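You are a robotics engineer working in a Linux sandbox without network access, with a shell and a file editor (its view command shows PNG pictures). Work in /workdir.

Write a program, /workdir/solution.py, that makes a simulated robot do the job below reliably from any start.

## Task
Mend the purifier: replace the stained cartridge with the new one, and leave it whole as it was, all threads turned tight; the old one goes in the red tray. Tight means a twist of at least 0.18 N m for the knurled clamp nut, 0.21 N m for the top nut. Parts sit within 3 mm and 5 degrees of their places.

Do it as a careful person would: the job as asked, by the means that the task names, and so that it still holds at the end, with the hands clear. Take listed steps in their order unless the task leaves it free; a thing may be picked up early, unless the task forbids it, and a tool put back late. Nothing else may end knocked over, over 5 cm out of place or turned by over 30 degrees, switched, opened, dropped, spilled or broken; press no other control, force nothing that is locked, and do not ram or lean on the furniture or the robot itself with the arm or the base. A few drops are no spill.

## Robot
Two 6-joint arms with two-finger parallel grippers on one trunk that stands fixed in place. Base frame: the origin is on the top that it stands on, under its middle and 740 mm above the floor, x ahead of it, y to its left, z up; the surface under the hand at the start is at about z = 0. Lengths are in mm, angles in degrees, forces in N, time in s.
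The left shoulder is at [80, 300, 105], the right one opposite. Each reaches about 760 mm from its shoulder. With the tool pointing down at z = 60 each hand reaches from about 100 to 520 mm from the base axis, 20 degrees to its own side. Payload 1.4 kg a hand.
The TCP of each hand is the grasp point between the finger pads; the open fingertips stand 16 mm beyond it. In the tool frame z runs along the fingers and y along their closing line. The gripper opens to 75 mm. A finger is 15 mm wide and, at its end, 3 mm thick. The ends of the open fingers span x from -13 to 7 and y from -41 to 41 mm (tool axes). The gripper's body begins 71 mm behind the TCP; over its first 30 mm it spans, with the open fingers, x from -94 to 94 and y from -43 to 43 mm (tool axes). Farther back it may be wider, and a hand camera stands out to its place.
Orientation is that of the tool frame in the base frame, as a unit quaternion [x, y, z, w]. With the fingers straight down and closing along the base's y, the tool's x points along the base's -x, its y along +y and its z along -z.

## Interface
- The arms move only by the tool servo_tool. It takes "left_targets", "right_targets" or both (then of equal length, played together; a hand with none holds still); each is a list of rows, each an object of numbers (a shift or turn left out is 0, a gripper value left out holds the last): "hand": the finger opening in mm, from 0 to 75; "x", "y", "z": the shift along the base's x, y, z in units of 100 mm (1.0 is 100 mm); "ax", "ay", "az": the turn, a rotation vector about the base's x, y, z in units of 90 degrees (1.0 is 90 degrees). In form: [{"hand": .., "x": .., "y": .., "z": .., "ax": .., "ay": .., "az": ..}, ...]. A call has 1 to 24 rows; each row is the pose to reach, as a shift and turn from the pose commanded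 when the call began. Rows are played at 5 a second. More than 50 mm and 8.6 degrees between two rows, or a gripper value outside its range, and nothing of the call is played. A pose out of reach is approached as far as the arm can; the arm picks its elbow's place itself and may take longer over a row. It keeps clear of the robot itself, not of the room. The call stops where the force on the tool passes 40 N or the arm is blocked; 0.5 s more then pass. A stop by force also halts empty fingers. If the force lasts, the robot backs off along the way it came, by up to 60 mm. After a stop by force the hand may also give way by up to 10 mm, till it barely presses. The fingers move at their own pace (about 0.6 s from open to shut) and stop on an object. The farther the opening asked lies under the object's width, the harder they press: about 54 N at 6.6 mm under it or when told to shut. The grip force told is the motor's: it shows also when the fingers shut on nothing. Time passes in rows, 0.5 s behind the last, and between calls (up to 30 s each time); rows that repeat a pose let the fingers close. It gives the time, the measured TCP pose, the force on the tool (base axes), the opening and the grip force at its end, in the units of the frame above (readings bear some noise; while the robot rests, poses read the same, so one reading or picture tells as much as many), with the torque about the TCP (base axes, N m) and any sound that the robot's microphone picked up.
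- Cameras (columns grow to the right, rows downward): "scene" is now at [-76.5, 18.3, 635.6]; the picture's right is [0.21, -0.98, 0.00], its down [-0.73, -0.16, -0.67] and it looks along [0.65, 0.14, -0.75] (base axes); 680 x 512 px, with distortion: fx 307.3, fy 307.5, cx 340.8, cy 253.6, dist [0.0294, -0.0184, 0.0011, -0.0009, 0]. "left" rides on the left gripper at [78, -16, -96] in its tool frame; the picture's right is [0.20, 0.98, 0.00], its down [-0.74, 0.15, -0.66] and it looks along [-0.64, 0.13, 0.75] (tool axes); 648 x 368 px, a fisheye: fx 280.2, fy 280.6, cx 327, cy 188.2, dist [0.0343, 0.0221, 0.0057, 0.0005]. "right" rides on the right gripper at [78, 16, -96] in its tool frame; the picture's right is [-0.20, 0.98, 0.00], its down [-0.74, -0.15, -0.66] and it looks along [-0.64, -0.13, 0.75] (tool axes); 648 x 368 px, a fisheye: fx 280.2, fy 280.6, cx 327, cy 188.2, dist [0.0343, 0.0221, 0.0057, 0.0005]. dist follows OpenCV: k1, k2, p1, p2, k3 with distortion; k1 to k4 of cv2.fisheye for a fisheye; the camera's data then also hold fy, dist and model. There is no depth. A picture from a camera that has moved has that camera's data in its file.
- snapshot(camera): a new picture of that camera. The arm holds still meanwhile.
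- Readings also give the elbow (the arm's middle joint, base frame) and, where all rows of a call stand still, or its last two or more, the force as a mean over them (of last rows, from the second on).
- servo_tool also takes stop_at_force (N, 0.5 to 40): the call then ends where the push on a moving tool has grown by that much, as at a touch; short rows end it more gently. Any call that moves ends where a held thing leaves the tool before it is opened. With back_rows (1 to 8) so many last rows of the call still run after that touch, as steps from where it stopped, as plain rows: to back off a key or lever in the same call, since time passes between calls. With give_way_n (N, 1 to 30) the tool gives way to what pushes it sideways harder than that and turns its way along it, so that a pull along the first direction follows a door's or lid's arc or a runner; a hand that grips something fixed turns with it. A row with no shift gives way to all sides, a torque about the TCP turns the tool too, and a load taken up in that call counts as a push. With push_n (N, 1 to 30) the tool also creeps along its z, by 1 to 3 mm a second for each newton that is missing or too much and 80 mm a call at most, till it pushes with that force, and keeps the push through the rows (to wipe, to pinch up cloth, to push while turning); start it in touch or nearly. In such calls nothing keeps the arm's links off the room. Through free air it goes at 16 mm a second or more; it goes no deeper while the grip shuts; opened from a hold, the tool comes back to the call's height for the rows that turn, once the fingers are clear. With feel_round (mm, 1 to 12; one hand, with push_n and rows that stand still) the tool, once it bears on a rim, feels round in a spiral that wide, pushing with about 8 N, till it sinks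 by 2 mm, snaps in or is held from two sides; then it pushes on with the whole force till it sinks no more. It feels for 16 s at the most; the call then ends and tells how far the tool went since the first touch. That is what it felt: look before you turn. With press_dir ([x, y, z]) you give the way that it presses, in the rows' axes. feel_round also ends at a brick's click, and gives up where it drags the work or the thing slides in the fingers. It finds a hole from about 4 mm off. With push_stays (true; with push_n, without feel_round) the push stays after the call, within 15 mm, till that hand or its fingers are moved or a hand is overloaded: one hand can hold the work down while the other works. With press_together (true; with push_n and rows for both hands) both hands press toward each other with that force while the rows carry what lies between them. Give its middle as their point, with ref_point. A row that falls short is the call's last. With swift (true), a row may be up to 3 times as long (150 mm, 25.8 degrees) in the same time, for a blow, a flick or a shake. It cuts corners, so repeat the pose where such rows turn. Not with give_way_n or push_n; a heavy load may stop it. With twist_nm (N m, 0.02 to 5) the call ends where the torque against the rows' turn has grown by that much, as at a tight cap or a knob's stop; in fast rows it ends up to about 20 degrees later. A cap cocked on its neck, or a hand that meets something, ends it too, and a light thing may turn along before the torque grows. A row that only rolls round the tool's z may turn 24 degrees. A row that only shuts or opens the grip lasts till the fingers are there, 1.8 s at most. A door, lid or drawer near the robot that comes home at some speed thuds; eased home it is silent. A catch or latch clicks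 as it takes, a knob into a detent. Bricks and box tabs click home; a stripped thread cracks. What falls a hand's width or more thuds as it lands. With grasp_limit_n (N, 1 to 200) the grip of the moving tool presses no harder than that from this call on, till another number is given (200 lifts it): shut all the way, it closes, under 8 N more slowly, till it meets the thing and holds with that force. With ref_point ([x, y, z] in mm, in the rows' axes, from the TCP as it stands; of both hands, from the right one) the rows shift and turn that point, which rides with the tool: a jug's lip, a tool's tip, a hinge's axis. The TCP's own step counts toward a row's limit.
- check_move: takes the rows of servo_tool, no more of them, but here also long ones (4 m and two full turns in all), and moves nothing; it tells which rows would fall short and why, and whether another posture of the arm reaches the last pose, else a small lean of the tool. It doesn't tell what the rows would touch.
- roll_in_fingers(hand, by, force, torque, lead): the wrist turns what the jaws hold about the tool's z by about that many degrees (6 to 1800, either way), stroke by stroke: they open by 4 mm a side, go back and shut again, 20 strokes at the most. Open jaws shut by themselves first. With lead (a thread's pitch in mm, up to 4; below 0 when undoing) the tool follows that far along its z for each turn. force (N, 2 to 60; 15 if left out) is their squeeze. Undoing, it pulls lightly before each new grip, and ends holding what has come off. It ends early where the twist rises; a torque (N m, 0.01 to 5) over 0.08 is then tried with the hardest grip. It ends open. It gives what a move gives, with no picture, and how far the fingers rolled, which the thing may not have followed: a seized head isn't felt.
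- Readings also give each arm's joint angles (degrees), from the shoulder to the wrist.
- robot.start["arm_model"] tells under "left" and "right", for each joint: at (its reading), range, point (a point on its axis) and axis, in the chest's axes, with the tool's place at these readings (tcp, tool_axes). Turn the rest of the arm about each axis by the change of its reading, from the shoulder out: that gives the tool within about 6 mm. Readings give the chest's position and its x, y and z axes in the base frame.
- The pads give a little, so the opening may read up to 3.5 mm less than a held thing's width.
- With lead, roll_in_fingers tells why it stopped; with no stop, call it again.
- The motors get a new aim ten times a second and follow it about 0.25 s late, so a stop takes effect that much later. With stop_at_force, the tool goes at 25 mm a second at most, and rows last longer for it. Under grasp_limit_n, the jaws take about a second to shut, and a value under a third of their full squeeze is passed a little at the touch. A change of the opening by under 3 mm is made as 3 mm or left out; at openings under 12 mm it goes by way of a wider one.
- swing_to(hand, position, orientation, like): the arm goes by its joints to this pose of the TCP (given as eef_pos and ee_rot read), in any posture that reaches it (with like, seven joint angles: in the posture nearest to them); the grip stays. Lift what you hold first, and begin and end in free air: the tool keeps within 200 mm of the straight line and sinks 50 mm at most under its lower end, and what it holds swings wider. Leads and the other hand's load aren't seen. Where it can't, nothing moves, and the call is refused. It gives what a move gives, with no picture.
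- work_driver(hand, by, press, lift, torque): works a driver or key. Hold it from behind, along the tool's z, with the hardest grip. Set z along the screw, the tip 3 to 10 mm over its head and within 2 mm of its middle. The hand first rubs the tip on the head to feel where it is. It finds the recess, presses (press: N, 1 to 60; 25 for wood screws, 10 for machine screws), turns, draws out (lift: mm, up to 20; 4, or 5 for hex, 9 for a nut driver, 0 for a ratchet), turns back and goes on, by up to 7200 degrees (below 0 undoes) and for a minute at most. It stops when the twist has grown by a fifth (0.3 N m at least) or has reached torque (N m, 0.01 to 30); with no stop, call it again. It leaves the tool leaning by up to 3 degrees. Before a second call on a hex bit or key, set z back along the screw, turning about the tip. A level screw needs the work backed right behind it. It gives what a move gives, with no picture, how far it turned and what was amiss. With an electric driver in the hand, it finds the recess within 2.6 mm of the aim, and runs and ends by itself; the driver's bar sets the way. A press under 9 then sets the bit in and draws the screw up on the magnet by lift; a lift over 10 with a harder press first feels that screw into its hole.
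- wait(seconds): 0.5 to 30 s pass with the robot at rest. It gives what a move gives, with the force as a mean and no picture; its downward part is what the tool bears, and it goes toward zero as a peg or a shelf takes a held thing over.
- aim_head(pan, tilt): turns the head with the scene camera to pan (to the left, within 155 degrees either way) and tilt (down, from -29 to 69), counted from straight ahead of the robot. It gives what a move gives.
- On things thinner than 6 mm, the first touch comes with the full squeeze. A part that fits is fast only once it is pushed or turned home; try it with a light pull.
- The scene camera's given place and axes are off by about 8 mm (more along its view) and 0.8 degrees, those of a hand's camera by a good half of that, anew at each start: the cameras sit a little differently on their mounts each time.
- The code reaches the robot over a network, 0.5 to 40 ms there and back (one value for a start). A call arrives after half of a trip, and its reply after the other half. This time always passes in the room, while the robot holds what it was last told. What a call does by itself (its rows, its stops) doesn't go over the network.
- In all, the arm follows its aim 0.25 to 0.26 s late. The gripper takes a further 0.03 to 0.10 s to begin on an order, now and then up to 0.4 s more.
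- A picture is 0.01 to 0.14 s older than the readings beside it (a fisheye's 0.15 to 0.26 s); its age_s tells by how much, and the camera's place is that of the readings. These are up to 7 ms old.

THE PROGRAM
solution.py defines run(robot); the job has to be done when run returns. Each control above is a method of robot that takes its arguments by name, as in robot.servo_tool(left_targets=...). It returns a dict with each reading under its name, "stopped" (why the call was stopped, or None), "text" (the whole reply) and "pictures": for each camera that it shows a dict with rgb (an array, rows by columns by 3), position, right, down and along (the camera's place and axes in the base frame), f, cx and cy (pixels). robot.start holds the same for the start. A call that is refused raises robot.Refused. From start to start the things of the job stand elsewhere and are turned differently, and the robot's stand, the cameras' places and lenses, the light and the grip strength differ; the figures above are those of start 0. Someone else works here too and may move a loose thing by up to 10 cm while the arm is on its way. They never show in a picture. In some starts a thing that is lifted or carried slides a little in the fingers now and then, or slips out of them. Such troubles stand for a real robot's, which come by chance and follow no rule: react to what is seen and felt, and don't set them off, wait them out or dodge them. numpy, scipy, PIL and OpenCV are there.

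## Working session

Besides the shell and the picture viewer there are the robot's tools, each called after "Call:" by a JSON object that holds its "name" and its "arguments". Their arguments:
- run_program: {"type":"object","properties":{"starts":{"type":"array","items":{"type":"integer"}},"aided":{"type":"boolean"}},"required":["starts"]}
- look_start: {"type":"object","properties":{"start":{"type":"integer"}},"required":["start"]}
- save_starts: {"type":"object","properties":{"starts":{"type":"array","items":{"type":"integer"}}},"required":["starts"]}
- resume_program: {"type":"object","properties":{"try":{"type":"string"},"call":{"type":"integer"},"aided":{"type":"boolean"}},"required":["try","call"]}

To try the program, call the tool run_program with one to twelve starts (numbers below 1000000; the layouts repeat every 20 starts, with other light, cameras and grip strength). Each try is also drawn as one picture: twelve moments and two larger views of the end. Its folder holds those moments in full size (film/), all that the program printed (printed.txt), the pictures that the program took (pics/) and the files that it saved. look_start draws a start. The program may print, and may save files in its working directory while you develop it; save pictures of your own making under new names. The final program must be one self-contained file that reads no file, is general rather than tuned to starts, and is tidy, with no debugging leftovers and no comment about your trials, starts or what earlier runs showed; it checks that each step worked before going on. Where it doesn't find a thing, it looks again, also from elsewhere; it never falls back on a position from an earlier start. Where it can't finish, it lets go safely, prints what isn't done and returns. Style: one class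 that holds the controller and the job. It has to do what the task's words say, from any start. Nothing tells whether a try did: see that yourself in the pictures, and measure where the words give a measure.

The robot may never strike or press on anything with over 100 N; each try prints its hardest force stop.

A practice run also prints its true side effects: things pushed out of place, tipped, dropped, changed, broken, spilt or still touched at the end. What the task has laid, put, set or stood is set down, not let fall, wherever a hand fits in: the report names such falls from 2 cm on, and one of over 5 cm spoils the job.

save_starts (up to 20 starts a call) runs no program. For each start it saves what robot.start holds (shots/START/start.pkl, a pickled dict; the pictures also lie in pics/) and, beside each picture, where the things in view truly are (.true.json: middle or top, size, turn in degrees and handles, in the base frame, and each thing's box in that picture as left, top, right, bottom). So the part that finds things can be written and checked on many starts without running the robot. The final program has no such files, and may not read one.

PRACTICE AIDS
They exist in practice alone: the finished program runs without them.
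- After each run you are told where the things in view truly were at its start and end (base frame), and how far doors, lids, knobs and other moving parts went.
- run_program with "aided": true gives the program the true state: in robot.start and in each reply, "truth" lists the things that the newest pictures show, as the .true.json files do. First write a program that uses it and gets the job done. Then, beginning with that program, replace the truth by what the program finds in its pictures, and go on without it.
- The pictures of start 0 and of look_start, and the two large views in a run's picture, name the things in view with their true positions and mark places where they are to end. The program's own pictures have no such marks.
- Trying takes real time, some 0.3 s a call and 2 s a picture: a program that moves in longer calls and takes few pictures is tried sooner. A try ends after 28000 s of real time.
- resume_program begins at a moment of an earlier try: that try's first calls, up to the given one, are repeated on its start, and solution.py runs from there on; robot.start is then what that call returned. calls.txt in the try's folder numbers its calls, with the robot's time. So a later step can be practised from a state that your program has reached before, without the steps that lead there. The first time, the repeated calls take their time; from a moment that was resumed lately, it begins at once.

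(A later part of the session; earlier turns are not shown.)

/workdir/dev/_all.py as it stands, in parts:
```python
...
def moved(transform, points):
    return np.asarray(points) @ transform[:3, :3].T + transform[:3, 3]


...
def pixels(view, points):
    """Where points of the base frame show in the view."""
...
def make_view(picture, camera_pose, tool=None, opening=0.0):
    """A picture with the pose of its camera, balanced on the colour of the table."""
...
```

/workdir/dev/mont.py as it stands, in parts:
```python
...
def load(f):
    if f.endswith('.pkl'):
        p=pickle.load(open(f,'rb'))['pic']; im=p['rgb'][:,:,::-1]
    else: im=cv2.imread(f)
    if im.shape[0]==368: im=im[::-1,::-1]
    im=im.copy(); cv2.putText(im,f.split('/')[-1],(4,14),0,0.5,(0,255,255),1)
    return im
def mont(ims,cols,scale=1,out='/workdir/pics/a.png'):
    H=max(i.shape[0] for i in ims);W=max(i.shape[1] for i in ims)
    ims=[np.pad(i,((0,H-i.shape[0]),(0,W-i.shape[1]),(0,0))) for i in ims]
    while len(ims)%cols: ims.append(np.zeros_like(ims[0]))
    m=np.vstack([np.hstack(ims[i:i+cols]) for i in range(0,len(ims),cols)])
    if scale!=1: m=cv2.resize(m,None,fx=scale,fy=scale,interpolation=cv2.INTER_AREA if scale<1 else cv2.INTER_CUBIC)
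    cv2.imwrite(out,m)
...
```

```bash
cd /workdir/runs; awk -F'[[ ]' '$2>=200 && $2<=305' 016_start0/log.txt | cut -c1-170; echo; awk -F'[[ ]' '$2>=445 && $2<=660' 016_start4/log.txt | grep -v regrip | cut -c1-190
```

```text
[200 t340]   travel left [ 100.3 -138.2   54.8] hd -100 pitch 20 miss [-0.1 -1.9 -0.5] w 61.2
[201 t340]   spot disc True [ 100.7 -142.2   11.2] [0. 0. 1.] ['0.91/0.94', '0.91/0.94', '0.73/0.43']
[205 t343]   spot disc True [ 101.  -142.4   10.8] [0. 0. 1.] ['0.83/0.89', '0.83/0.89', '0.34/0.24', '0.09/0.09']
[208 t346]   before shut disc [-187.6 -265.9   16. ] hd -99.7 F [-1.1, -1.3, -0.3] T [0.0, 0.03, 0.01] w 61.2
[209 t348]   shut [-187.2 -265.8    4.1] hd -99.8 F [-0.6, -0.3, 0.3] T [0.02, 0.01, 0.01] w 36.0
[211 t349]   grip disc True [-0.7 -0.   1.2] [ 0.3 -0.4 -0.1] s0.99 n82 w 36.0
[213 t354]   travel left [285.8 124.9 174.9] hd -38 pitch 20 miss [-0.4  0.7  0.6] w 36.0
[214 t354]   grip disc True [ 0.3  0.1 -0.3] [-0.   0.2 -0. ] s0.69 n57 w 36.0
[214 t354]   sight left True [-0.7 -0.7 -0.2] [ 0.2 -0.3 -0.1] s0.86 n244 drift [0.3 0.3] 0.1
[217 t356]   grip disc True [ 0.   0.  -0.1] [-0.1  0.2  0. ] s0.67 n56 w 36.0
[217 t356]   sight left True [ 0.3 -0.2  0.3] [-0.  -0.1 -0. ] s0.85 n251 drift [-0.3  0.1] 0.0
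[220 t360]     dab disc [  0.1  -0.  146. ] [  0.3  -0.5 139.9] [-0.6, -0.2, 0.3]
[220 t360]   GATE disc 144 calls 5 [  0.3  -0.5 139.9]
[222 t362]   grip disc True [-0.6 -0.1  0.5] [ 0.1 -0.1  0. ] s0.75 n64 w 36.0
[222 t362]   sight left True [ 0.1  0.6 -0.9] [-0.1 -0.1  0.2] s0.85 n301 drift [-0.  -0.2] -0.1
[225 t366]     dab disc [ -0.7  -0.8 103.8] [ -0.6  -0.4 102. ] [-0.8, -0.2, 4.4]
[227 t368]     dab disc [ -0.7  -0.4 105. ] [ -0.5  -0.  102. ] [-0.5, -0.1, 5.0]
[229 t371]     dab disc [ -0.5  -0.4 104.5] [ -0.4  -0.7 102.2] [0.4, 0.8, 5.8]
[231 t373]     dab disc [ -0.4  -0.1 103.9] [ -0.5  -0.  102.2] [-0.5, -0.1, 5.9]
[232 t373]   grip disc True [ 0.1  0.  -0.1] [-0.   0.2  0. ] s0.73 n62 w 36.0
[232 t373]   sight left True [-0.3  0.   0.1] [ 0. -0. -0.] s0.81 n296 drift [ 0.1 -0. ] 0.0
[235 t377]     dab disc [ -0.7  -0.1 103.5] [ -0.5  -1.  102.4] [-0.7, 0.8, 5.1]
[237 t380]     dab disc [ -0.5  -0.7 103. ] [ -0.4  -0.4 102.1] [-0.6, 0.1, 4.3]
[239 t382]     dab disc [ -0.9   0.2 103.1] [ -0.5   0.1 102.2] [-1.2, -1.7, 5.8]
[241 t384]     dab disc [ -0.6  -0.6 104.3] [ -0.7  -1.2 102.3] [-0.3, 0.4, 3.8]
[242 t384]   grip disc True [ 0.  0. -0.] [ 0.   0.1 -0. ] s0.75 n64 w 36.0
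[242 t384]   sight left True [ 0.4  0.4 -0. ] [ 0.  -0.1  0.1] s0.82 n297 drift [-0.1 -0.1] -0.0
[245 t389]     dab disc [ -0.    0.8 103.3] [ -0.1  -0.5 102.2] [0.2, -1.2, 6.1]
[247 t391]     dab disc [ -0.3   0.8 104. ] [ -0.6  -0.2 102.4] [0.1, 0.1, 5.9]
[249 t394]     dab disc [  0.   -0.6 103.8] [ -0.1  -0.2 102.3] [-0.3, 0.1, 5.9]
[251 t396]     dab disc [ -0.2   0.7 103.5] [ -0.2   0.8 102.3] [0.0, -0.5, 5.7]
[252 t396]   grip disc True [ 0.1  0.  -0.1] [-0.   0.1  0. ] s0.74 n62 w 36.0
[252 t396]   sight left True [-0.7 -0.6 -0.1] [-0.   0.  -0.1] s0.82 n299 drift [0.1 0.1] 0.0
[255 t400]     dab disc [ -0.2  -1.6 103.3] [ -0.3  -1.  102.1] [-0.8, 0.1, 6.2]
[257 t403]     dab disc [ -0.2  -0.5 103.3] [ -0.1  -0.2 102.1] [-0.8, -0.5, 5.8]
[259 t405]     dab disc [ -0.5   0.2 102.3] [ -0.6   0.1 102.2] [0.1, -0.7, 5.9]
[261 t408]     dab disc [ -0.4  -0.5 104.4] [ -0.1  -0.2 102.2] [-0.5, -0.6, 6.0]
[262 t408]   grip disc True [-0.1 -0.   0.1] [ 0.  0. -0.] s0.79 n67 w 36.0
[262 t408]   sight left True [-0.3  0.1 -0.1] [ 0.  -0.  -0.1] s0.82 n297 drift [ 0. -0.] 0.0
[265 t412]     dab disc [ -0.9   0.2 103.8] [ -0.7   0.4 102.1] [-1.4, -0.4, 6.6]
[267 t414]     dab disc [ -0.9  -0.7 103.4] [ -0.7  -1.  102.4] [-0.7, 0.1, 4.6]
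[269 t417]     dab disc [ -0.6  -0.5 103.9] [ -0.3  -0.6 102.2] [-1.1, 0.2, 5.8]
[271 t419]     dab disc [ -1.    0.2 103.4] [ -0.8  -0.  102.7] [-1.0, 0.6, 4.5]
[272 t419]   grip disc True [-0.1 -0.   0.1] [0. 0. 0.] s0.73 n62 w 36.0
[272 t419]   sight left True [-0.1 -0.2 -0.4] [-0.1 -0.1 -0. ] s0.83 n299 drift [0. 0.] 0.0
[275 t423]     dab disc [ -0.8  -1.1 104.1] [ -0.3  -0.9 102.2] [-1.4, -0.7, 6.4]
[277 t426]     dab disc [ -0.5  -0.  103.8] [ -0.6  -0.2 102. ] [-2.6, -1.4, 4.9]
[279 t428]     dab disc [ -0.6  -0.5 103.4] [ -0.8   0.1 102.3] [-1.0, -0.9, 5.1]
[281 t430]     dab disc [ -0.5  -1.3 103.6] [ -0.2  -1.5 102. ] [-1.7, 1.5, 4.0]
[282 t430]   grip disc True [ 0.2  0.  -0.1] [-0.   0.2  0. ] s0.74 n63 w 36.0
[282 t430]   sight left True [0.3 0.8 0.2] [ 0.  -0.1  0.1] s0.82 n297 drift [-0.  -0.1] -0.0
[285 t435]     dab disc [ -0.4   0.7 104.3] [ -0.3   0.9 102.3] [-1.8, -0.4, 6.7]
[287 t437]     dab disc [ -0.6  -0.6 103.3] [ -0.5  -0.2 102.2] [-1.2, 1.0, 4.6]
[289 t440]     dab disc [ -0.2   0.7 103.4] [ -0.4   0.8 102.1] [-1.9, -0.3, 5.5]
[291 t442]     dab disc [ -0.6   0.9 102.8] [ -0.5   0.8 102.3] [-1.4, -0.6, 5.1]
[292 t442]   grip disc True [0. 0. 0.] [-0.   0.1  0. ] s0.74 n62 w 36.0
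[292 t442]   sight left True [-0.5 -0.9 -0.1] [-0.  -0.  -0.1] s0.83 n301 drift [0.1 0.1] 0.0
[295 t446]     dab disc [ -0.1  -1.3 103.8] [ -0.1  -1.2 102.3] [-1.6, 0.9, 4.5]
[297 t449]     dab disc [ -0.2  -0.1 104.2] [ -0.2  -0.2 102.2] [-1.4, -1.2, 6.9]
[299 t451]     dab disc [ -0.6  -0.5 103.8] [ -0.8  -0.8 102.5] [-1.4, 0.1, 3.2]
[301 t454]     dab disc [ -0.1  -0.5 103.9] [  0.   -1.1 102.7] [-1.3, 0.2, 5.5]
[301 t454] SETBACK RuntimeError("the disc doesn't go down the rod") ['step:1493', 'put_on:1434', 'pass_gate:1561', 'pass_gate:1402']
[301 t454] checkpoint stack ['new cartridge'] held disc fitted 1 wall 1003
[304 t459]   travel left [397.  240.5  48.8] hd -10 pitch 21 miss [-1.8 -0.2 -0.7] w 36.0
[305 t459]   grip disc True [ 0.4  0.1 -0.1] [-0.  -0.2  0. ] s0.94 n78 w 36.0

[447 t623]     dab new cartridge [-1.9 -0.8 24.3] [-0.5 -0.6 24.1] [-0.7, -0.7, 3.6]
[447 t623]   GATE new cartridge 31.8 calls 5 [-0.5 -0.6 24.1]
[449 t625]   press -0.1 [-0.7 -0.1 23.9] hd -16.8 F [-1.7, 0.5, 3.5] T [0.15, 0.15, 0.01] w 40.3
[452 t628]   sight left False [0. 0. 0.] [-0. -0. -0.] s0.44 n71 drift [0. 0.] 0.0
[452 t628]   on rod new cartridge True -0.6 s0.96 n122
[452 t628] checkpoint stack ['new cartridge'] held None fitted 1 wall 1379
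[454 t634]   travel left [136.5  82.5  54. ] hd -40 pitch 20 miss [ 1.2 -0.8 -2.5] w 61.3
[455 t634]   spot disc True [140.4  75.9  11.6] [0. 0. 1.] ['0.86/0.97', '0.86/0.96', '0.71/0.42']
[460 t638]   spot disc True [140.2  75.6  11.3] [0. 0. 1.] ['0.57/0.96', '0.57/0.96', '0.30/0.25']
[460 t638]   before shut disc [-237.4  113.3   16.8] hd -40.2 F [-0.8, -0.1, 0.8] T [0.05, 0.0, 0.02] w 61.3
[461 t640]   shut [-237.8  114.     3.7] hd -40.2 F [0.2, -0.6, 0.6] T [0.02, -0.02, 0.04] w 38.4
[463 t641]   grip disc True [0.6 0.2 1. ] [ 0.   0.1 -0. ] s0.66 n55 w 38.4
[464 t644]   travel left [374.5 -34.8 175. ] hd -47 pitch 20 miss [ 0.2 -0.8  1. ] w 38.4
[465 t644]   grip disc True [ 0.2  0.1 -0. ] [-0.  2.  0.] s0.66 n55 w 38.4
[465 t644]   sight left True [ 0.8 -0.8  4.1] [-0.1 -0.5  0.2] s0.84 n210 drift [-0.2  0.1] -0.4
[469 t647]   grip disc True [ 0.1  0.  -0.2] [ 0.   0.5 -0. ] s0.66 n55 w 38.4
[469 t647]   sight left True [ 0.3 -0.4 -1.1] [-0.1 -0.1 -0. ] s0.83 n220 drift [-0.2  0.3] 0.0
[472 t652]     dab disc [ -0.   -0.4 145.8] [  0.1  -0.6 142.3] [-0.4, 0.0, 0.9]
[474 t654]     dab disc [  0.    0.4 151.6] [ -0.3  -0.4 138.9] [0.6, -0.5, 1.5]
[474 t654]   GATE disc 144 calls 7 [ -0.3  -0.4 138.9]
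[476 t655]   grip disc True [-1.  -0.1  1. ] [-0.1 -0.6  0.1] s0.65 n54 w 38.4
[476 t655]   sight left True [ 0.5 -0.2 -0.5] [-0.2 -0.2 -0.2] s0.85 n289 drift [-0.2  0.1] 0.1
[479 t660]     dab disc [ -1.    0.3 106.4] [-1.  -0.5 96. ] [0.0, -0.6, 1.1]
[479 t660]   GATE disc 102 calls 5 [-1.  -0.5 96. ]
[480 t661]   press 1.7 [-1.4  0.  95.7] hd -46.7 F [-0.5, -1.2, 1.8] T [0.03, 0.03, -0.03] w 38.4
[483 t664]   sight left True [-0.4 -0.  -0.3] [ 0.  -0.2  0. ] s0.63 n163 drift [0.3 0. ] -0.1
[483 t664]   on rod disc True 0.54 s0.97 n94
[483 t664] checkpoint stack ['disc'] held None fitted 2 wall 1453
[485 t668]   travel left [ 258.8 -115.7   53.9] hd -64 pitch 26 miss [-0.5 -0.2  1. ] w 48.2
[486 t668]   spot clamp nut True [ 258.8 -120.6   10.2] [0. 0. 1.] ['0.79/0.96', '0.79/0.96', '0.58/0.38']
[489 t671]   spot clamp nut True [ 257.4 -121.3   10.4] [0. 0. 1.] ['0.54/0.72', '0.54/0.74', '0.30/0.30']
[492 t674]   before shut clamp nut [-120.1  -84.1   14.6] hd -64.5 F [0.0, -0.9, 0.9] T [0.03, 0.01, -0.02] w 48.2
[493 t675]   shut [-120.4  -84.9    2.6] hd -64.4 F [-0.8, 0.2, 0.1] T [-0.04, -0.02, 0.0] w 24.6
[495 t676]   grip clamp nut True [-0.3  0.1  0.6] [-0.1 -0.   0. ] s1.00 n64 w 24.6
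[499 t682]   travel left [374.5 -34.5 175.1] hd -47 pitch 26 miss [-0.7  0.2  1.7] w 24.6
[500 t682]   grip clamp nut True [ 0.3  0.1 -0.2] [-0.1  0.1  0.1] s0.90 n57 w 24.6
[500 t682]   sight left True [ 0.2 -0.2 -0. ] [-0.1 -0.2 -0. ] s0.87 n215 drift [-0.1  0.1] 0.0
[505 t686]   grip clamp nut True [ 0.1  0.  -0. ] [-0.1  0.   0.1] s0.85 n53 w 24.6
[505 t686]   sight left True [-0.2 -0.2 -0.4] [-0.  -0.  -0.1] s0.87 n246 drift [0.1 0.1] 0.0
[508 t691]     dab clamp nut [  1.2   0.1 144.1] [ -1.    0.4 138.9] [1.6, -1.6, 0.4]
[508 t691]   GATE clamp nut 144 calls 5 [ -1.    0.4 138.9]
[511 t694]   press -0.3 [ -1.3  -0.3 113.3] hd -46.8 F [0.3, -1.8, 2.9] T [0.15, -0.03, -0.01] w 24.6
[512 t696]   turn -63 h113.1 (-3, 22) None [ -1.7   0.9 112.8] hd -110.1 F [-0.1, -0.2, 0.3] T [0.19, 0.25, 0.03] w 24.6
[514 t701]   turn -191 h112.6 (-3, 22) None [ -2.1  -0.6 114.4] hd -110.0 F [0.6, -0.5, 1.2] T [0.09, 0.17, 0.01] w 24.9
[516 t706]   turn -319 h112.2 (-3, 22) None [ -2.7  -2.8 115.1] hd -110.6 F [1.3, -1.0, 1.7] T [0.06, 0.14, -0.06] w 23.0
[518 t710]   turn -446 h111.7 (-3, 22) None [ -2.3  -1.9 113.3] hd -110.4 F [-1.4, 1.2, 0.3] T [-0.1, 0.01, 0.01] w 23.2
[520 t715]   turn -574 h111.3 (-3, 22) None [ -2.   -1.3 113.5] hd -110.4 F [-1.0, -1.1, 0.9] T [0.17, 0.07, 0.03] w 23.2
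[522 t720]   turn -702 h110.9 (-3, 22) None [ -2.5  -1.8 112.6] hd -110.6 F [-1.6, 0.8, 0.4] T [-0.02, 0.08, 0.01] w 23.2
[524 t725]   turn -829 h110.4 (-3, 22) None [ -1.9  -1.3 112.5] hd -110.4 F [-4.9, 3.5, -0.6] T [-0.04, -0.06, 0.07] w 23.0
[526 t730]   turn -957 h110.0 (-3, 22) None [ -2.2  -1.8 112.4] hd -110.5 F [4.0, -3.2, 3.6] T [0.17, 0.13, 0.09] w 23.2
[528 t735]   turn -1085 h109.5 (-3, 22) None [ -2.1  -1.4 111.2] hd -110.7 F [-1.6, -0.3, 0.4] T [0.13, 0.02, 0.01] w 23.2
[530 t740]   turn -1213 h109.1 (-3, 22) None [ -2.4  -2.3 110.4] hd -111.0 F [-2.9, 2.0, -0.4] T [-0.19, -0.21, 0.04] w 23.2
[532 t745]   turn -1342 h108.6 (-3, 22) None [ -2.4  -2.6 110.2] hd -111.2 F [-3.2, 0.5, -0.5] T [-0.09, -0.12, 0.06] w 23.2
[534 t750]   turn -1469 h108.2 (-3, 22) None [ -2.   -1.2 110.3] hd -110.3 F [0.0, -0.3, 1.4] T [0.17, 0.16, 0.02] w 23.2
[536 t755]   turn -1598 h107.7 (-3, 22) None [ -2.2  -2.6 108.9] hd -111.0 F [3.3, -1.9, 2.2] T [0.07, -0.01, 0.07] w 23.2
[538 t760]   turn -1725 h107.3 (-3, 22) None [ -2.   -1.1 109.1] hd -110.3 F [-1.5, 1.1, -0.5] T [0.05, 0.03, 0.05] w 23.2
[541 t769]   turn -1853 h106.9 (-3, 5) None [ -2.1  -1.9 108.8] hd -110.6 F [-0.8, 0.8, 0.9] T [0.14, 0.22, 0.02] w 23.0
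[544 t778]   turn -1981 h106.4 (-3, 5) None [ -2.2  -2.2 107.8] hd -110.6 F [-2.0, 0.5, -0.6] T [-0.07, -0.15, 0.04] w 23.2
[546 t786]   ! servo_tool stopped in row 21 (left hand): the torque grew by the amount asked; the commanded pose is now the measured one {}
[546 t786]   turn -2080 h106.1 (-3, 5) stopped in row 21 (left hand): the torque grew by the amount asked; the commanded pose is now the measured one [ -1.3  -3.6 108.2] hd -82.0 F [0.6, -0.
[549 t789]   sight left True [ 0.6 -0.6 -0. ] [ 0.1 -0.1  0.1] s0.74 n177 drift [-0.9  0.9] -0.5
[549 t789]   on rod clamp nut True -0.04 s0.26 n21
[549 t789] checkpoint stack ['clamp nut'] held None fitted 3 wall 1814
[550 t793]   travel left [268.4 336.6 196.3] hd 10 pitch 16 miss [ 2.4  0.3 -0.4] w 75.0
[551 t795]   travel right [ 298.5 -499.2  151.1] hd -40 pitch 20 miss [1.9 0.6 0.9] w 75.0
[552 t795]   spot housing True [ 302.5 -503.1   56.6] [0. 0. 1.] ['0.77/0.68', '0.48/0.23', '0.37/0.18']
[555 t798]   spot housing True [ 302.3 -502.4   56.9] [0. 0. 1.] ['0.77/0.78', '0.77/0.78', '0.34/0.27']
[558 t801]   before shut housing [ -74.8 -466.2   93.1] hd -39.6 F [-0.2, 0.3, -0.5] T [0.0, 0.0, 0.0] w 75.0
[559 t802]   shut [ -74.7 -466.2    1.1] hd -39.7 F [-0.7, 0.6, 0.2] T [-0.02, -0.01, 0.02] w 55.7
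[561 t804]   grip housing True [ 1.  -0.2  1. ] [0.2 0.3 0. ] s0.96 n192 w 55.7
[562 t806]   travel right [ 276.4 -496.6  147.1] hd -42 pitch 20 miss [ 0.7 -0.5  2.5] w 55.7
[563 t806]   grip housing True [-0. -0.  0.] [ 0.  -0.   0.1] s0.97 n195 w 55.7
[565 t808]   press 2.9 [ -96.7 -464.3    3. ] hd -42.3 F [0.3, 0.3, 2.6] T [0.07, 0.12, 0.0] w 55.7
[568 t812]   travel right [ 276.6 -497.7  150.6] hd -42 pitch 26 miss [ 0.9 -0.1  1.8] w 74.5
[569 t812]   spot housing True [ 281.  -500.9   56.9] [0. 0. 1.] ['0.82/0.80', '0.81/0.79', '0.30/0.08']
[572 t814]   spot housing True [ 280.8 -500.    57.7] [0. 0. 1.] ['0.78/0.81', '0.78/0.81', '0.18/0.06']
[574 t817]   before shut housing [ -96.  -463.6   95.1] hd -42.3 F [2.1, -1.1, 0.9] T [0.02, 0.1, 0.01] w 74.5
[575 t818]   shut [ -95.8 -463.3    3. ] hd -42.3 F [0.3, 0.0, 0.5] T [0.01, 0.0, 0.0] w 55.7
[577 t820]   grip housing True [ 0.6 -0.8 -0.3] [ 0.9  0.4 -0.3] s0.98 n199 w 55.7
[579 t826]   travel right [371.3 -37.1 255.9] hd 10 pitch 26 miss [ 0.7  0.4 -0.2] w 55.7
[580 t826]   grip housing True [ 0.1 -0.1 -0. ] [0.  0.2 0.1] s0.73 n149 w 55.7
[580 t826]   sight right False [0. 0. 0.] [ 0.  0. -0.] s0.89 n17 drift [0. 0.] 0.0
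[585 t831]   grip housing True [ 0.1  0.  -0. ] [-0.  -0.   0.1] s0.75 n153 w 55.7
[585 t831]   sight right False [0. 0. 0.] [-0. -0.  0.] s0.96 n24 drift [0. 0.] 0.0
[588 t835]     dab housing [ -0.6   0.6 145.6] [ -0.3  -0.5 139.5] [0.4, 0.7, 0.8]
[588 t835]   GATE housing 144 calls 5 [ -0.3  -0.5 139.5]
[590 t838]   grip housing True [-0.  0.  0.] [ 0.2 -0.1  0.1] s0.76 n156 w 55.7
[590 t838]   sight right True [-0.7  0.8 -0.7] [ 0.3  0.2 -0. ] s0.89 n90 drift [ 0.7 -0.8] 0.1
[593 t842]     dab housing [-0.1 -0.6 40.8] [-0.6 -0.3 34.3] [0.8, 0.4, 0.1]
[593 t842]   GATE housing 38 calls 5 [-0.6 -0.3 34.3]
[595 t844]   press 0.9 [ 0.2 -0.2 24.9] hd 9.6 F [1.2, 1.5, 0.8] T [-0.05, 0.07, -0.06] w 55.7
[598 t847]   sight right False [0. 0. 0.] [-0. -0. -0.] s0.44 n60 drift [0. 0.] 0.0
[598 t847]   on rod housing True -0.23 s0.42 n84
[598 t847] checkpoint stack ['housing'] held None fitted 4 wall 1967
[599 t852]   travel right [178.5 -42.3  58.6] hd 65 pitch 20 miss [0.3 0.9 1.8] w 53.5
[600 t852]   spot top nut True [180.9 -39.8  10.7] [0. 0. 1.] ['0.96/1.00', '0.96/1.00', '0.66/0.37']
[604 t855]   spot top nut True [179.5 -39.   11.3] [0. 0. 1.] ['0.94/0.90', '0.94/0.90', '0.75/0.47']
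[607 t858]   before shut top nut [-198.2   -1.9   15.7] hd 65.4 F [-0.2, 0.3, 0.3] T [0.01, -0.03, -0.02] w 53.5
[608 t859]   shut [-198.4   -1.7    2.5] hd 65.3 F [0.4, 0.5, 0.6] T [-0.05, -0.01, 0.01] w 30.5
[610 t861]   grip top nut True [ 0.5 -0.1  0.2] [ 0.3 -0.5 -0.1] s0.94 n34 w 30.5
[611 t864]   travel right [374.  -39.8 177.4] hd 40 pitch 19 miss [2.1 1.1 0.6] w 30.5
[612 t864]   grip top nut True [-0.2 -0.1  0. ] [ 0.1 -0.6 -0. ] s1.00 n36 w 30.5
[612 t864]   sight right True [-1.3  0.5  0. ] [-0.2 -0.1 -0. ] s0.77 n161 drift [ 1.4 -0.6] 0.1
[615 t866]   grip top nut True [-0.2 -0.   0.2] [ 0.1  0.  -0.1] s0.97 n35 w 30.5
[615 t866]   sight right True [-0.1  0.1  0.2] [-0.1 -0.2  0. ] s0.83 n177 drift [ 0.  -0.1] -0.0
[618 t870]     dab top nut [ -1.2   0.5 145.6] [ -1.    1.  139.8] [-2.8, -2.2, -3.5]
[618 t870]   GATE top nut 144 calls 5 [ -1.    1.  139.8]
[620 t873]   press -0.6 [ -1.1  -0.2 139.4] hd 40.0 F [-0.9, 0.9, 0.7] T [-0.34, -0.13, -0.05] w 30.8
[621 t874]   turn -71 h139.2 (-3, 22) None [ -0.6  -0.4 138.7] hd -31.6 F [-0.7, 0.9, -0.5] T [-0.37, 0.21, 0.05] w 30.8
[623 t879]   turn -214 h138.8 (-3, 22) None [ -0.3  -0.4 141.7] hd -31.6 F [-2.9, -3.6, -0.6] T [-0.01, 0.0, 0.03] w 30.5
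[625 t885]   turn -358 h138.4 (-3, 22) None [  0.   -0.5 141.6] hd -31.8 F [-2.5, -1.3, 0.4] T [-0.12, 0.05, 0.02] w 30.5
[627 t890]   turn -502 h138.0 (-3, 22) None [ -0.9   0.4 141. ] hd -32.4 F [-2.1, -1.4, 0.3] T [0.24, -0.11, 0.03] w 30.5
[629 t895]   turn -646 h137.6 (-3, 22) None [ -0.4  -0.6 141.1] hd -32.1 F [0.8, 2.6, 2.6] T [0.06, -0.09, 0.01] w 30.8
[631 t901]   turn -789 h137.2 (-3, 22) None [ -0.9  -0.4 141.1] hd -31.6 F [-4.3, -2.2, 0.1] T [0.09, -0.15, 0.03] w 30.8
[633 t906]   turn -933 h136.8 (-3, 22) None [ -0.7  -0.1 140.5] hd -32.1 F [-0.4, -1.4, 0.3] T [0.08, -0.09, -0.03] w 30.5
[635 t911]   turn -1077 h136.4 (-3, 22) None [ -0.9  -0.1 140. ] hd -32.2 F [-0.3, 0.0, 2.8] T [0.0, 0.09, 0.08] w 30.8
[637 t917]   turn -1220 h136.0 (-3, 22) None [ -0.9   0.1 139.3] hd -32.1 F [-0.5, -0.7, 0.7] T [0.04, 0.0, 0.03] w 30.5
[639 t922]   turn -1364 h135.6 (-3, 22) None [ -1.5   0.  139.2] hd -31.7 F [-1.0, -0.6, 0.6] T [-0.03, 0.05, 0.05] w 30.8
[641 t927]   turn -1507 h135.3 (-3, 22) None [ -1.1   0.1 138.3] hd -31.8 F [-1.1, -0.5, 0.2] T [-0.24, 0.21, 0.07] w 30.8
[643 t933]   turn -1651 h134.9 (-3, 22) None [ -1.    0.4 138.4] hd -31.8 F [-1.1, -0.6, 0.8] T [-0.16, 0.21, 0.01] w 30.5
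[645 t938]   turn -1794 h134.5 (-3, 22) None [ -1.   -0.1 138.5] hd -31.8 F [-0.2, -0.6, 2.6] T [-0.23, 0.26, 0.02] w 30.8
[648 t948]   turn -1938 h134.1 (-3, 5) None [ -1.4   0.5 137.1] hd -31.8 F [-1.2, -0.8, 0.9] T [-0.19, 0.17, 0.01] w 30.5
[651 t958]   turn -2081 h133.7 (-3, 5) None [ -2.4   1.  137. ] hd -31.8 F [-2.4, -2.4, -0.2] T [0.13, -0.1, 0.1] w 30.8
[653 t966]   ! servo_tool stopped in row 19 (right hand): the torque grew by the amount asked; the commanded pose is now the measured one {}
[653 t966]   turn -2167 h133.4 (-3, 5) stopped in row 19 (right hand): the torque grew by the amount asked; the commanded pose is now the measured one [ -1.2  -0.6 138.8] hd 25.2 F [-0.2, 0.
[656 t969]   sight right True [-0.2 -0.2  0.6] [-0.  -0.3  0. ] s0.75 n161 drift [0.5 0.5] 0.0
[656 t969]   on rod top nut True -0.96 s0.98 n61
[656 t969] checkpoint stack ['top nut'] held None fitted 5 wall 2305
[657 t972]   travel right [ 268.4 -336.8  196.3] hd -9 pitch 15 miss [ 1.5  0.2 -0.9] w 75.0
[657 t972] END fitted ['new cartridge', 'disc', 'clamp nut', 'housing', 'top nut'] wall 2308
```

```bash
cd /workdir/runs; ls 016_start4 | grep -v -E "^(v|state)[0-9]+\.pkl"; tail -5 016_start4/calls.txt; cat 016_start4/printed.txt | tail; du -sh . ; df -h /workdir | tail -1; echo; for s in 0 6 9 11 16; do echo == $s; grep -B3 -A1 -E "GATE disc 102" 016_start$s/log.txt | cut -c1-170; done
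```

```text
calls.txt
film
film.png
log.txt
pics
printed.txt
solution.py
653 966.4 s servo_tool
654 967.3 s servo_tool
655 968.7 s servo_tool
656 968.7 s snapshot
657 972.0 s servo_tool
[275 t421] SETBACK RuntimeError("the new cartridge doesn't go down the rod") ['step:1493', 'put_on:1434', 'pass_gate:1561', 'pass_gate:1402']
Setback: the new cartridge doesn't go down the rod.
[383 t548] SETBACK RuntimeError("the new cartridge doesn't go down the rod") ['step:1493', 'put_on:1434', 'pass_gate:1561', 'pass_gate:1402']
Setback: the new cartridge doesn't go down the rod.
[657 t972] END fitted ['new cartridge', 'disc', 'clamp nut', 'housing', 'top nut'] wall 2308
1.8G	.
/dev/vda        252G  3.3G   78G   4% /

== 0
[851 t1078]   ! servo_tool stopped in row 3 (left hand): the force on the tool passed its limit at 40 N (the readings are from after the stop); the commanded pose is now 
[852 t1079]   ! servo_tool None {'stops so far': '1, the hardest at 40 N'}
[852 t1079]     dab disc [ -0.4  -0.8 101.9] [  0.4  -1.3 100. ] [-0.1, -0.3, 3.6]
[852 t1079]   GATE disc 102 calls 81 [  0.4  -1.3 100. ]
[853 t1080]   ! servo_tool None {'stops so far': '1, the hardest at 40 N'}
== 6
[712 t936]   ! servo_tool None {'stops so far': '1, the hardest at 42 N'}
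[713 t937]   ! servo_tool None {'stops so far': '1, the hardest at 42 N'}
[713 t937]     dab disc [-0.5  0.4 99.5] [-0.2 -0.1 98.7] [-2.1, 1.1, 4.2]
[713 t937]   GATE disc 102 calls 57 [-0.2 -0.1 98.7]
[714 t938]   ! servo_tool None {'stops so far': '1, the hardest at 42 N'}
== 9
== 11
[827 t1060]   ! servo_tool None {'stops so far': '1, the hardest at 41 N'}
[828 t1062]   ! servo_tool None {'stops so far': '1, the hardest at 41 N'}
[828 t1062]     dab disc [-0.3 -0.2 99.3] [-0.   0.1 98.7] [-1.8, 0.2, 5.0]
[828 t1062]   GATE disc 102 calls 51 [-0.   0.1 98.7]
[829 t1063]   ! servo_tool None {'stops so far': '1, the hardest at 41 N'}
--
[1009 t1270]   ! servo_tool None {'stops so far': '1, the hardest at 41 N'}
[1010 t1271]   ! servo_tool None {'stops so far': '1, the hardest at 41 N'}
[1010 t1271]     dab disc [-1.   0.1 97.8] [-1.  -0.3 96.6] [-2.3, 2.7, 18.3]
[1010 t1271]   GATE disc 102 calls 49 [-1.  -0.3 96.6]
[1011 t1272]   ! servo_tool None {'stops so far': '1, the hardest at 41 N'}
== 16
[694 t920]   grip disc True [-0.1  0.   0.1] [-0.1  0.2  0. ] s0.76 n63 w 36.1
[694 t920]   sight left False [0. 0. 0.] [-0. -0. -0.] s0.06 n21 drift [0. 0.] -0.0
[697 t924]     dab disc [  1.    0.2 106.6] [ 0.8 -0.3 99.4] [0.0, -1.3, 1.4]
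[697 t924]   GATE disc 102 calls 5 [ 0.8 -0.3 99.4]
[698 t925]   press 1.4 [-1.6 -1.1 95.4] hd -73.2 F [-0.5, -1.4, 1.4] T [0.0, -0.09, 0.0] w 36.1
```

```bash
cd /workdir/runs; for s in 0 4 6 9 11 16; do echo == $s; grep -E "shut disc|  shut|grip disc|checkpoint" 016_start$s/log.txt | grep -A6 -m1 "before shut disc" | cut -c1-170; done; cat ../dev/T.py ../dev/mont.py
```

```text
== 0
[140 t259]   before shut disc [ -0.    0.5 106. ] hd -37.8 F [-0.1, -0.2, 0.6] T [0.04, 0.01, 0.0] w 62.2
[141 t260]   shut [-0.1  0.6 93.3] hd -37.8 F [-0.4, 0.9, -0.6] T [-0.02, 0.02, 0.01] w 36.0
[143 t262]   grip disc True [0.6 0.  0.7] [ 0.2  0.6 -0.1] s0.65 n53 w 36.0
[143 t262] checkpoint stack ['old cartridge'] held disc fitted 0 wall 550
[145 t267]   grip disc True [-0.4 -0.1  0.4] [ 0.2 -0.3 -0.1] s0.99 n79 w 36.0
[150 t272] checkpoint stack ['old cartridge'] held None fitted 0 wall 566
[160 t285]   shut [-0.2  0.4 23.4] hd -38.1 F [0.7, 0.3, -0.2] T [0.01, 0.08, 0.01] w 38.0
== 4
[149 t270]   before shut disc [  0.3   0.  107.9] hd 9.3 F [-0.4, 0.1, 0.1] T [-0.02, -0.03, -0.01] w 62.2
[150 t272]   shut [-0.1  0.5 96. ] hd 9.3 F [0.0, -0.7, -0.3] T [0.0, 0.0, 0.0] w 37.5
[152 t274]   grip disc True [-0.6 -0.3 -1.9] [-0.1  0.4  0. ] s0.99 n86 w 37.5
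[152 t274] checkpoint stack ['old cartridge'] held disc fitted 0 wall 575
[154 t278]   grip disc True [-1.3  0.1 -0.4] [ 0. -0.  0.] s0.78 n69 w 36.1
[159 t284] checkpoint stack ['old cartridge'] held None fitted 0 wall 592
[167 t295]   shut [ 0.7  0.6 24.7] hd 9.4 F [1.5, 2.6, 2.0] T [0.01, 0.05, 0.02] w 39.2
== 6
[147 t265]   before shut disc [ -0.1  -0.2 105.6] hd -51.5 F [0.0, 1.8, -0.3] T [-0.02, 0.03, 0.0] w 62.3
[148 t267]   shut [ 1.1  0.  94.2] hd -51.4 F [0.0, 0.6, 0.0] T [-0.02, 0.0, 0.0] w 36.8
[150 t269]   grip disc True [-1.7  0.2  0.6] [0.1 1.1 0. ] s0.70 n62 w 36.8
[150 t269] checkpoint stack ['old cartridge'] held disc fitted 0 wall 579
[152 t274]   grip disc True [ 0.4  0.  -0.3] [0.1 0.  0. ] s0.90 n78 w 36.8
[158 t280] checkpoint stack ['old cartridge'] held None fitted 0 wall 601
[166 t292]   shut [-0.1 -0.3 23.8] hd -22.0 F [-1.0, -0.1, 0.4] T [0.0, -0.01, 0.01] w 40.6
== 9
[182 t316]   before shut disc [  0.3   0.3 105.3] hd -71.3 F [-0.8, 3.5, -1.6] T [-0.02, -0.01, 0.02] w 61.8
[183 t317]   shut [-0.8 -0.3 93.3] hd -71.5 F [-1.2, -0.8, 0.4] T [0.0, -0.01, -0.04] w 38.7
[185 t319]   grip disc True [-0.2  0.3  0.8] [-0.2  0.2  0. ] s0.79 n67 w 38.7
[185 t319] checkpoint stack ['old cartridge'] held disc fitted 0 wall 681
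[187 t323]   grip disc True [-0.1  0.1  0.2] [-0.1 -0.3  0. ] s0.82 n70 w 38.7
[193 t329] checkpoint stack ['old cartridge'] held None fitted 0 wall 701
[202 t342]   shut [ 0.4  0.3 24.5] hd 39.3 F [0.8, -0.3, 0.4] T [0.01, 0.01, 0.0] w 38.8
== 11
[151 t275]   before shut disc [  0.9  -1.1 106. ] hd -56.0 F [0.1, -0.7, 0.6] T [0.0, 0.0, 0.0] w 62.1
[152 t276]   shut [ 0.9 -1.  93.9] hd -56.0 F [-0.6, -0.8, 0.5] T [0.0, -0.04, -0.01] w 38.1
[154 t278]   grip disc True [-1.5  0.2 -0.5] [-0.   1.1  0. ] s0.68 n61 w 38.1
[154 t278] checkpoint stack ['old cartridge'] held disc fitted 0 wall 604
[156 t282]   grip disc True [ 0.4  0.1 -0.3] [-0.   0.1  0. ] s0.80 n70 w 38.1
[161 t289] checkpoint stack ['old cartridge'] held None fitted 0 wall 623
[174 t306]   shut [ 0.3  0.1 23.4] hd -265.1 F [0.1, -0.3, -0.2] T [0.0, -0.02, 0.02] w 38.1
== 16
[174 t311]   before shut disc [  0.5   0.1 106.9] hd -72.9 F [-0.3, -0.1, -0.3] T [0.02, 0.0, 0.0] w 62.0
[175 t312]   shut [-0.5 -0.6 95.1] hd -73.0 F [-0.2, -0.9, 1.3] T [0.06, 0.01, -0.01] w 38.8
[177 t314]   grip disc True [-1.3  0.1 -0.7] [ 0.1  0.7 -0. ] s0.78 n70 w 38.8
[177 t314] checkpoint stack ['old cartridge'] held disc fitted 0 wall 665
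[179 t318]   grip disc True [ 0.3  0.1 -0.2] [ 0.1 -0.1 -0. ] s0.94 n84 w 38.8
[186 t326] checkpoint stack ['old cartridge'] held None fitted 0 wall 685
[198 t342]   shut [-0.5 -0.1 23.7] hd 66.8 F [0.0, -0.4, 0.3] T [0.04, -0.03, 0.01] w 40.8
"offline helpers on top of the sources"
import sys,pickle,glob,json,os,time
src=''.join(open(f).read() for f in sorted(glob.glob('/workdir/src/[a-z]_*.py')))
exec(compile(src,'/workdir/dev/_all.py','exec')); open('/workdir/dev/_all.py','w').write(src)
np.set_printoptions(precision=2, suppress=True, linewidth=170)
from mont import mont
def readpose(l,h):
    T=pose(l[h+'_eef_pos']); T[:3,:3]=Rotation.from_quat(l[h+'_ee_rot']).as_matrix(); return T
def overlay(view,items,S=2,box=None,flip=None):
    im=cv2.resize(np.clip(view.image[:,:,::-1],0,255).astype('uint8'),None,fx=S,fy=S,interpolation=cv2.INTER_CUBIC)
    for edges,T in items:
        for e in edges:
            q,n,w=match_edge(view,e,T,2); uv=pixels(view,moved(T,e.points)); ok=(w>.2)&(np.abs(np.sum((uv-q)*n,1))<1)
            for p,o in zip(uv,ok): cv2.circle(im,tuple(np.int32((p+.5)*S)),1,(0,255,0) if o else (255,0,255),-1)
    if box: im=im[box[1]*S:box[3]*S,box[0]*S:box[2]*S]
    return im[::-1,::-1].copy() if (view.lens.fisheye if flip is None else flip) else im
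PAL=dict(table=(40,70,110),wood=(120,200,200),white=(255,255,255),black=(0,0,0),blue=(255,0,0),slate=(255,255,0),orange=(0,140,255),brass=(0,255,0),red=(0,0,255))
def classes(view):
    im=sum(view.colours[k][...,None]*np.array(PAL.get(k,(255,0,255))) for k in view.colours).astype('uint8')
    return im[::-1,::-1].copy() if view.lens.fisheye else im
import sys,cv2,numpy as np,pickle
def load(f):
    if f.endswith('.pkl'):
        p=pickle.load(open(f,'rb'))['pic']; im=p['rgb'][:,:,::-1]
    else: im=cv2.imread(f)
    if im.shape[0]==368: im=im[::-1,::-1]
    im=im.copy(); cv2.putText(im,f.split('/')[-1],(4,14),0,0.5,(0,255,255),1)
    return im
def mont(ims,cols,scale=1,out='/workdir/pics/a.png'):
    H=max(i.shape[0] for i in ims);W=max(i.shape[1] for i in ims)
    ims=[np.pad(i,((0,H-i.shape[0]),(0,W-i.shape[1]),(0,0))) for i in ims]
    while len(ims)%cols: ims.append(np.zeros_like(ims[0]))
    m=np.vstack([np.hstack(ims[i:i+cols]) for i in range(0,len(ims),cols)])
    if scale!=1: m=cv2.resize(m,None,fx=scale,fy=scale,interpolation=cv2.INTER_AREA if scale<1 else cv2.INTER_CUBIC)
    cv2.imwrite(out,m)
if __name__=='__main__':
    mont([load(f) for f in sys.argv[3:]],int(sys.argv[1]),float(sys.argv[2]))
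```

```bash
cd /workdir/dev; cat > t7.py <<'E'
from T import *
ims=[]
for f,box in [('016_start0/v201',None),('016_start0/v205',None),('016_start0/v211',None),('016_start0/v232',None)]:
    d=pickle.load(open(f'/workdir/runs/{f}.pkl','rb')); im=d['pic']['rgb'][::-1,::-1,::-1]
    ims.append(cv2.resize(im[20:260,170:490],None,fx=2.5,fy=2.5,interpolation=cv2.INTER_CUBIC))
mont(ims,2)
E
python t7.py; grep -l -i disc ../runs/*/pics/*.true.json ../shots/*/pics/*.true.json 2>/dev/null | head -3
```

```text
(no output)
```

View /workdir/pics/a.png

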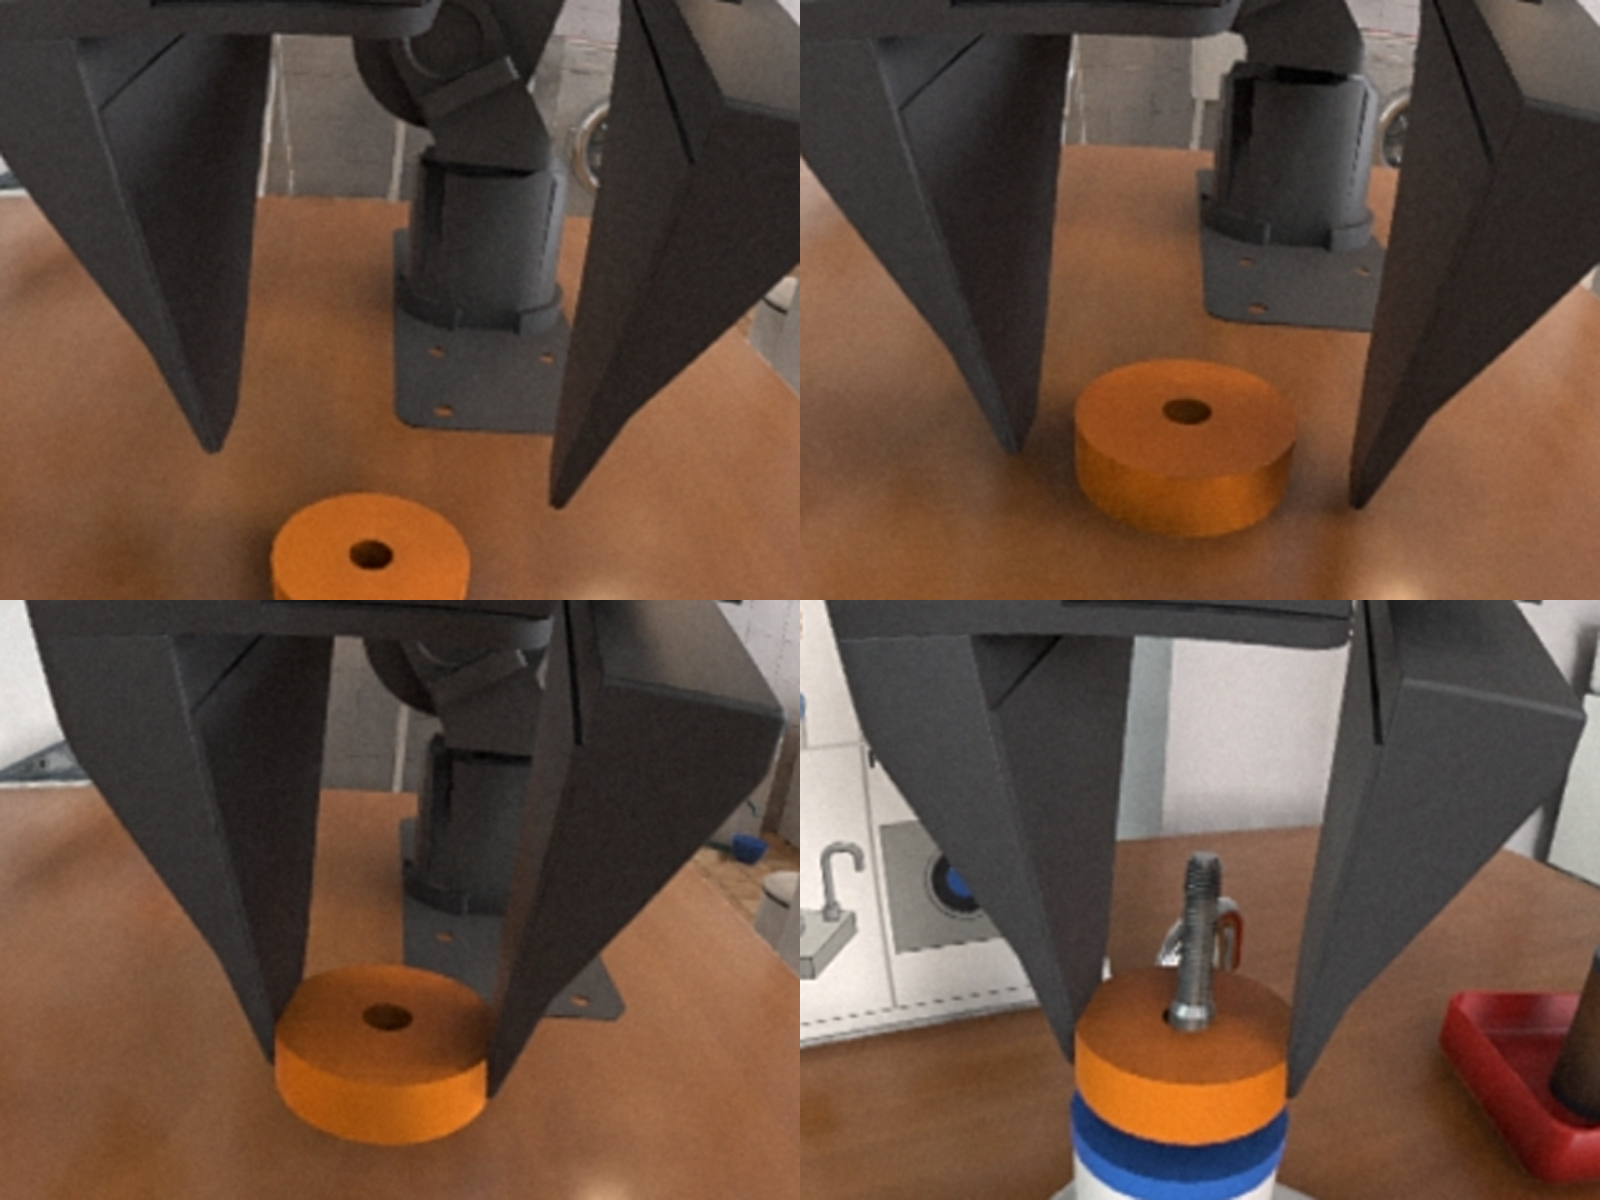

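```bash
cd /workdir/dev; cat > t7.py <<'E'
from T import *
ims=[]
for s,ns in [(0,(222,232,242,262,272,292)),(4,(476,)),(6,(226,236,246)),(9,(260,270,280)),(11,(236,246,256)),(16,(259,269,279,289))]:
  for n in ns:
    d=pickle.load(open(f'/workdir/runs/016_start{s}/v{n}.pkl','rb')); st=d['state']
    v=make_view(d['pic'],d['pose'],d['tool'],d['opening'])
    c=pixels(v,moved(d['tool']@st['held'].grip,[0,0,6])).astype(int)
    im=d['pic']['rgb'][c[1]-22:c[1]+22,c[0]-26:c[0]+26][::-1,::-1,::-1]
    im=cv2.resize(im,None,fx=6,fy=6,interpolation=cv2.INTER_CUBIC); cv2.putText(im,f'{s}/{n}',(4,14),0,0.5,(0,255,255),1); ims.append(im)
mont(ims,5)
E
python t7.py
```

```text
(no output)
```

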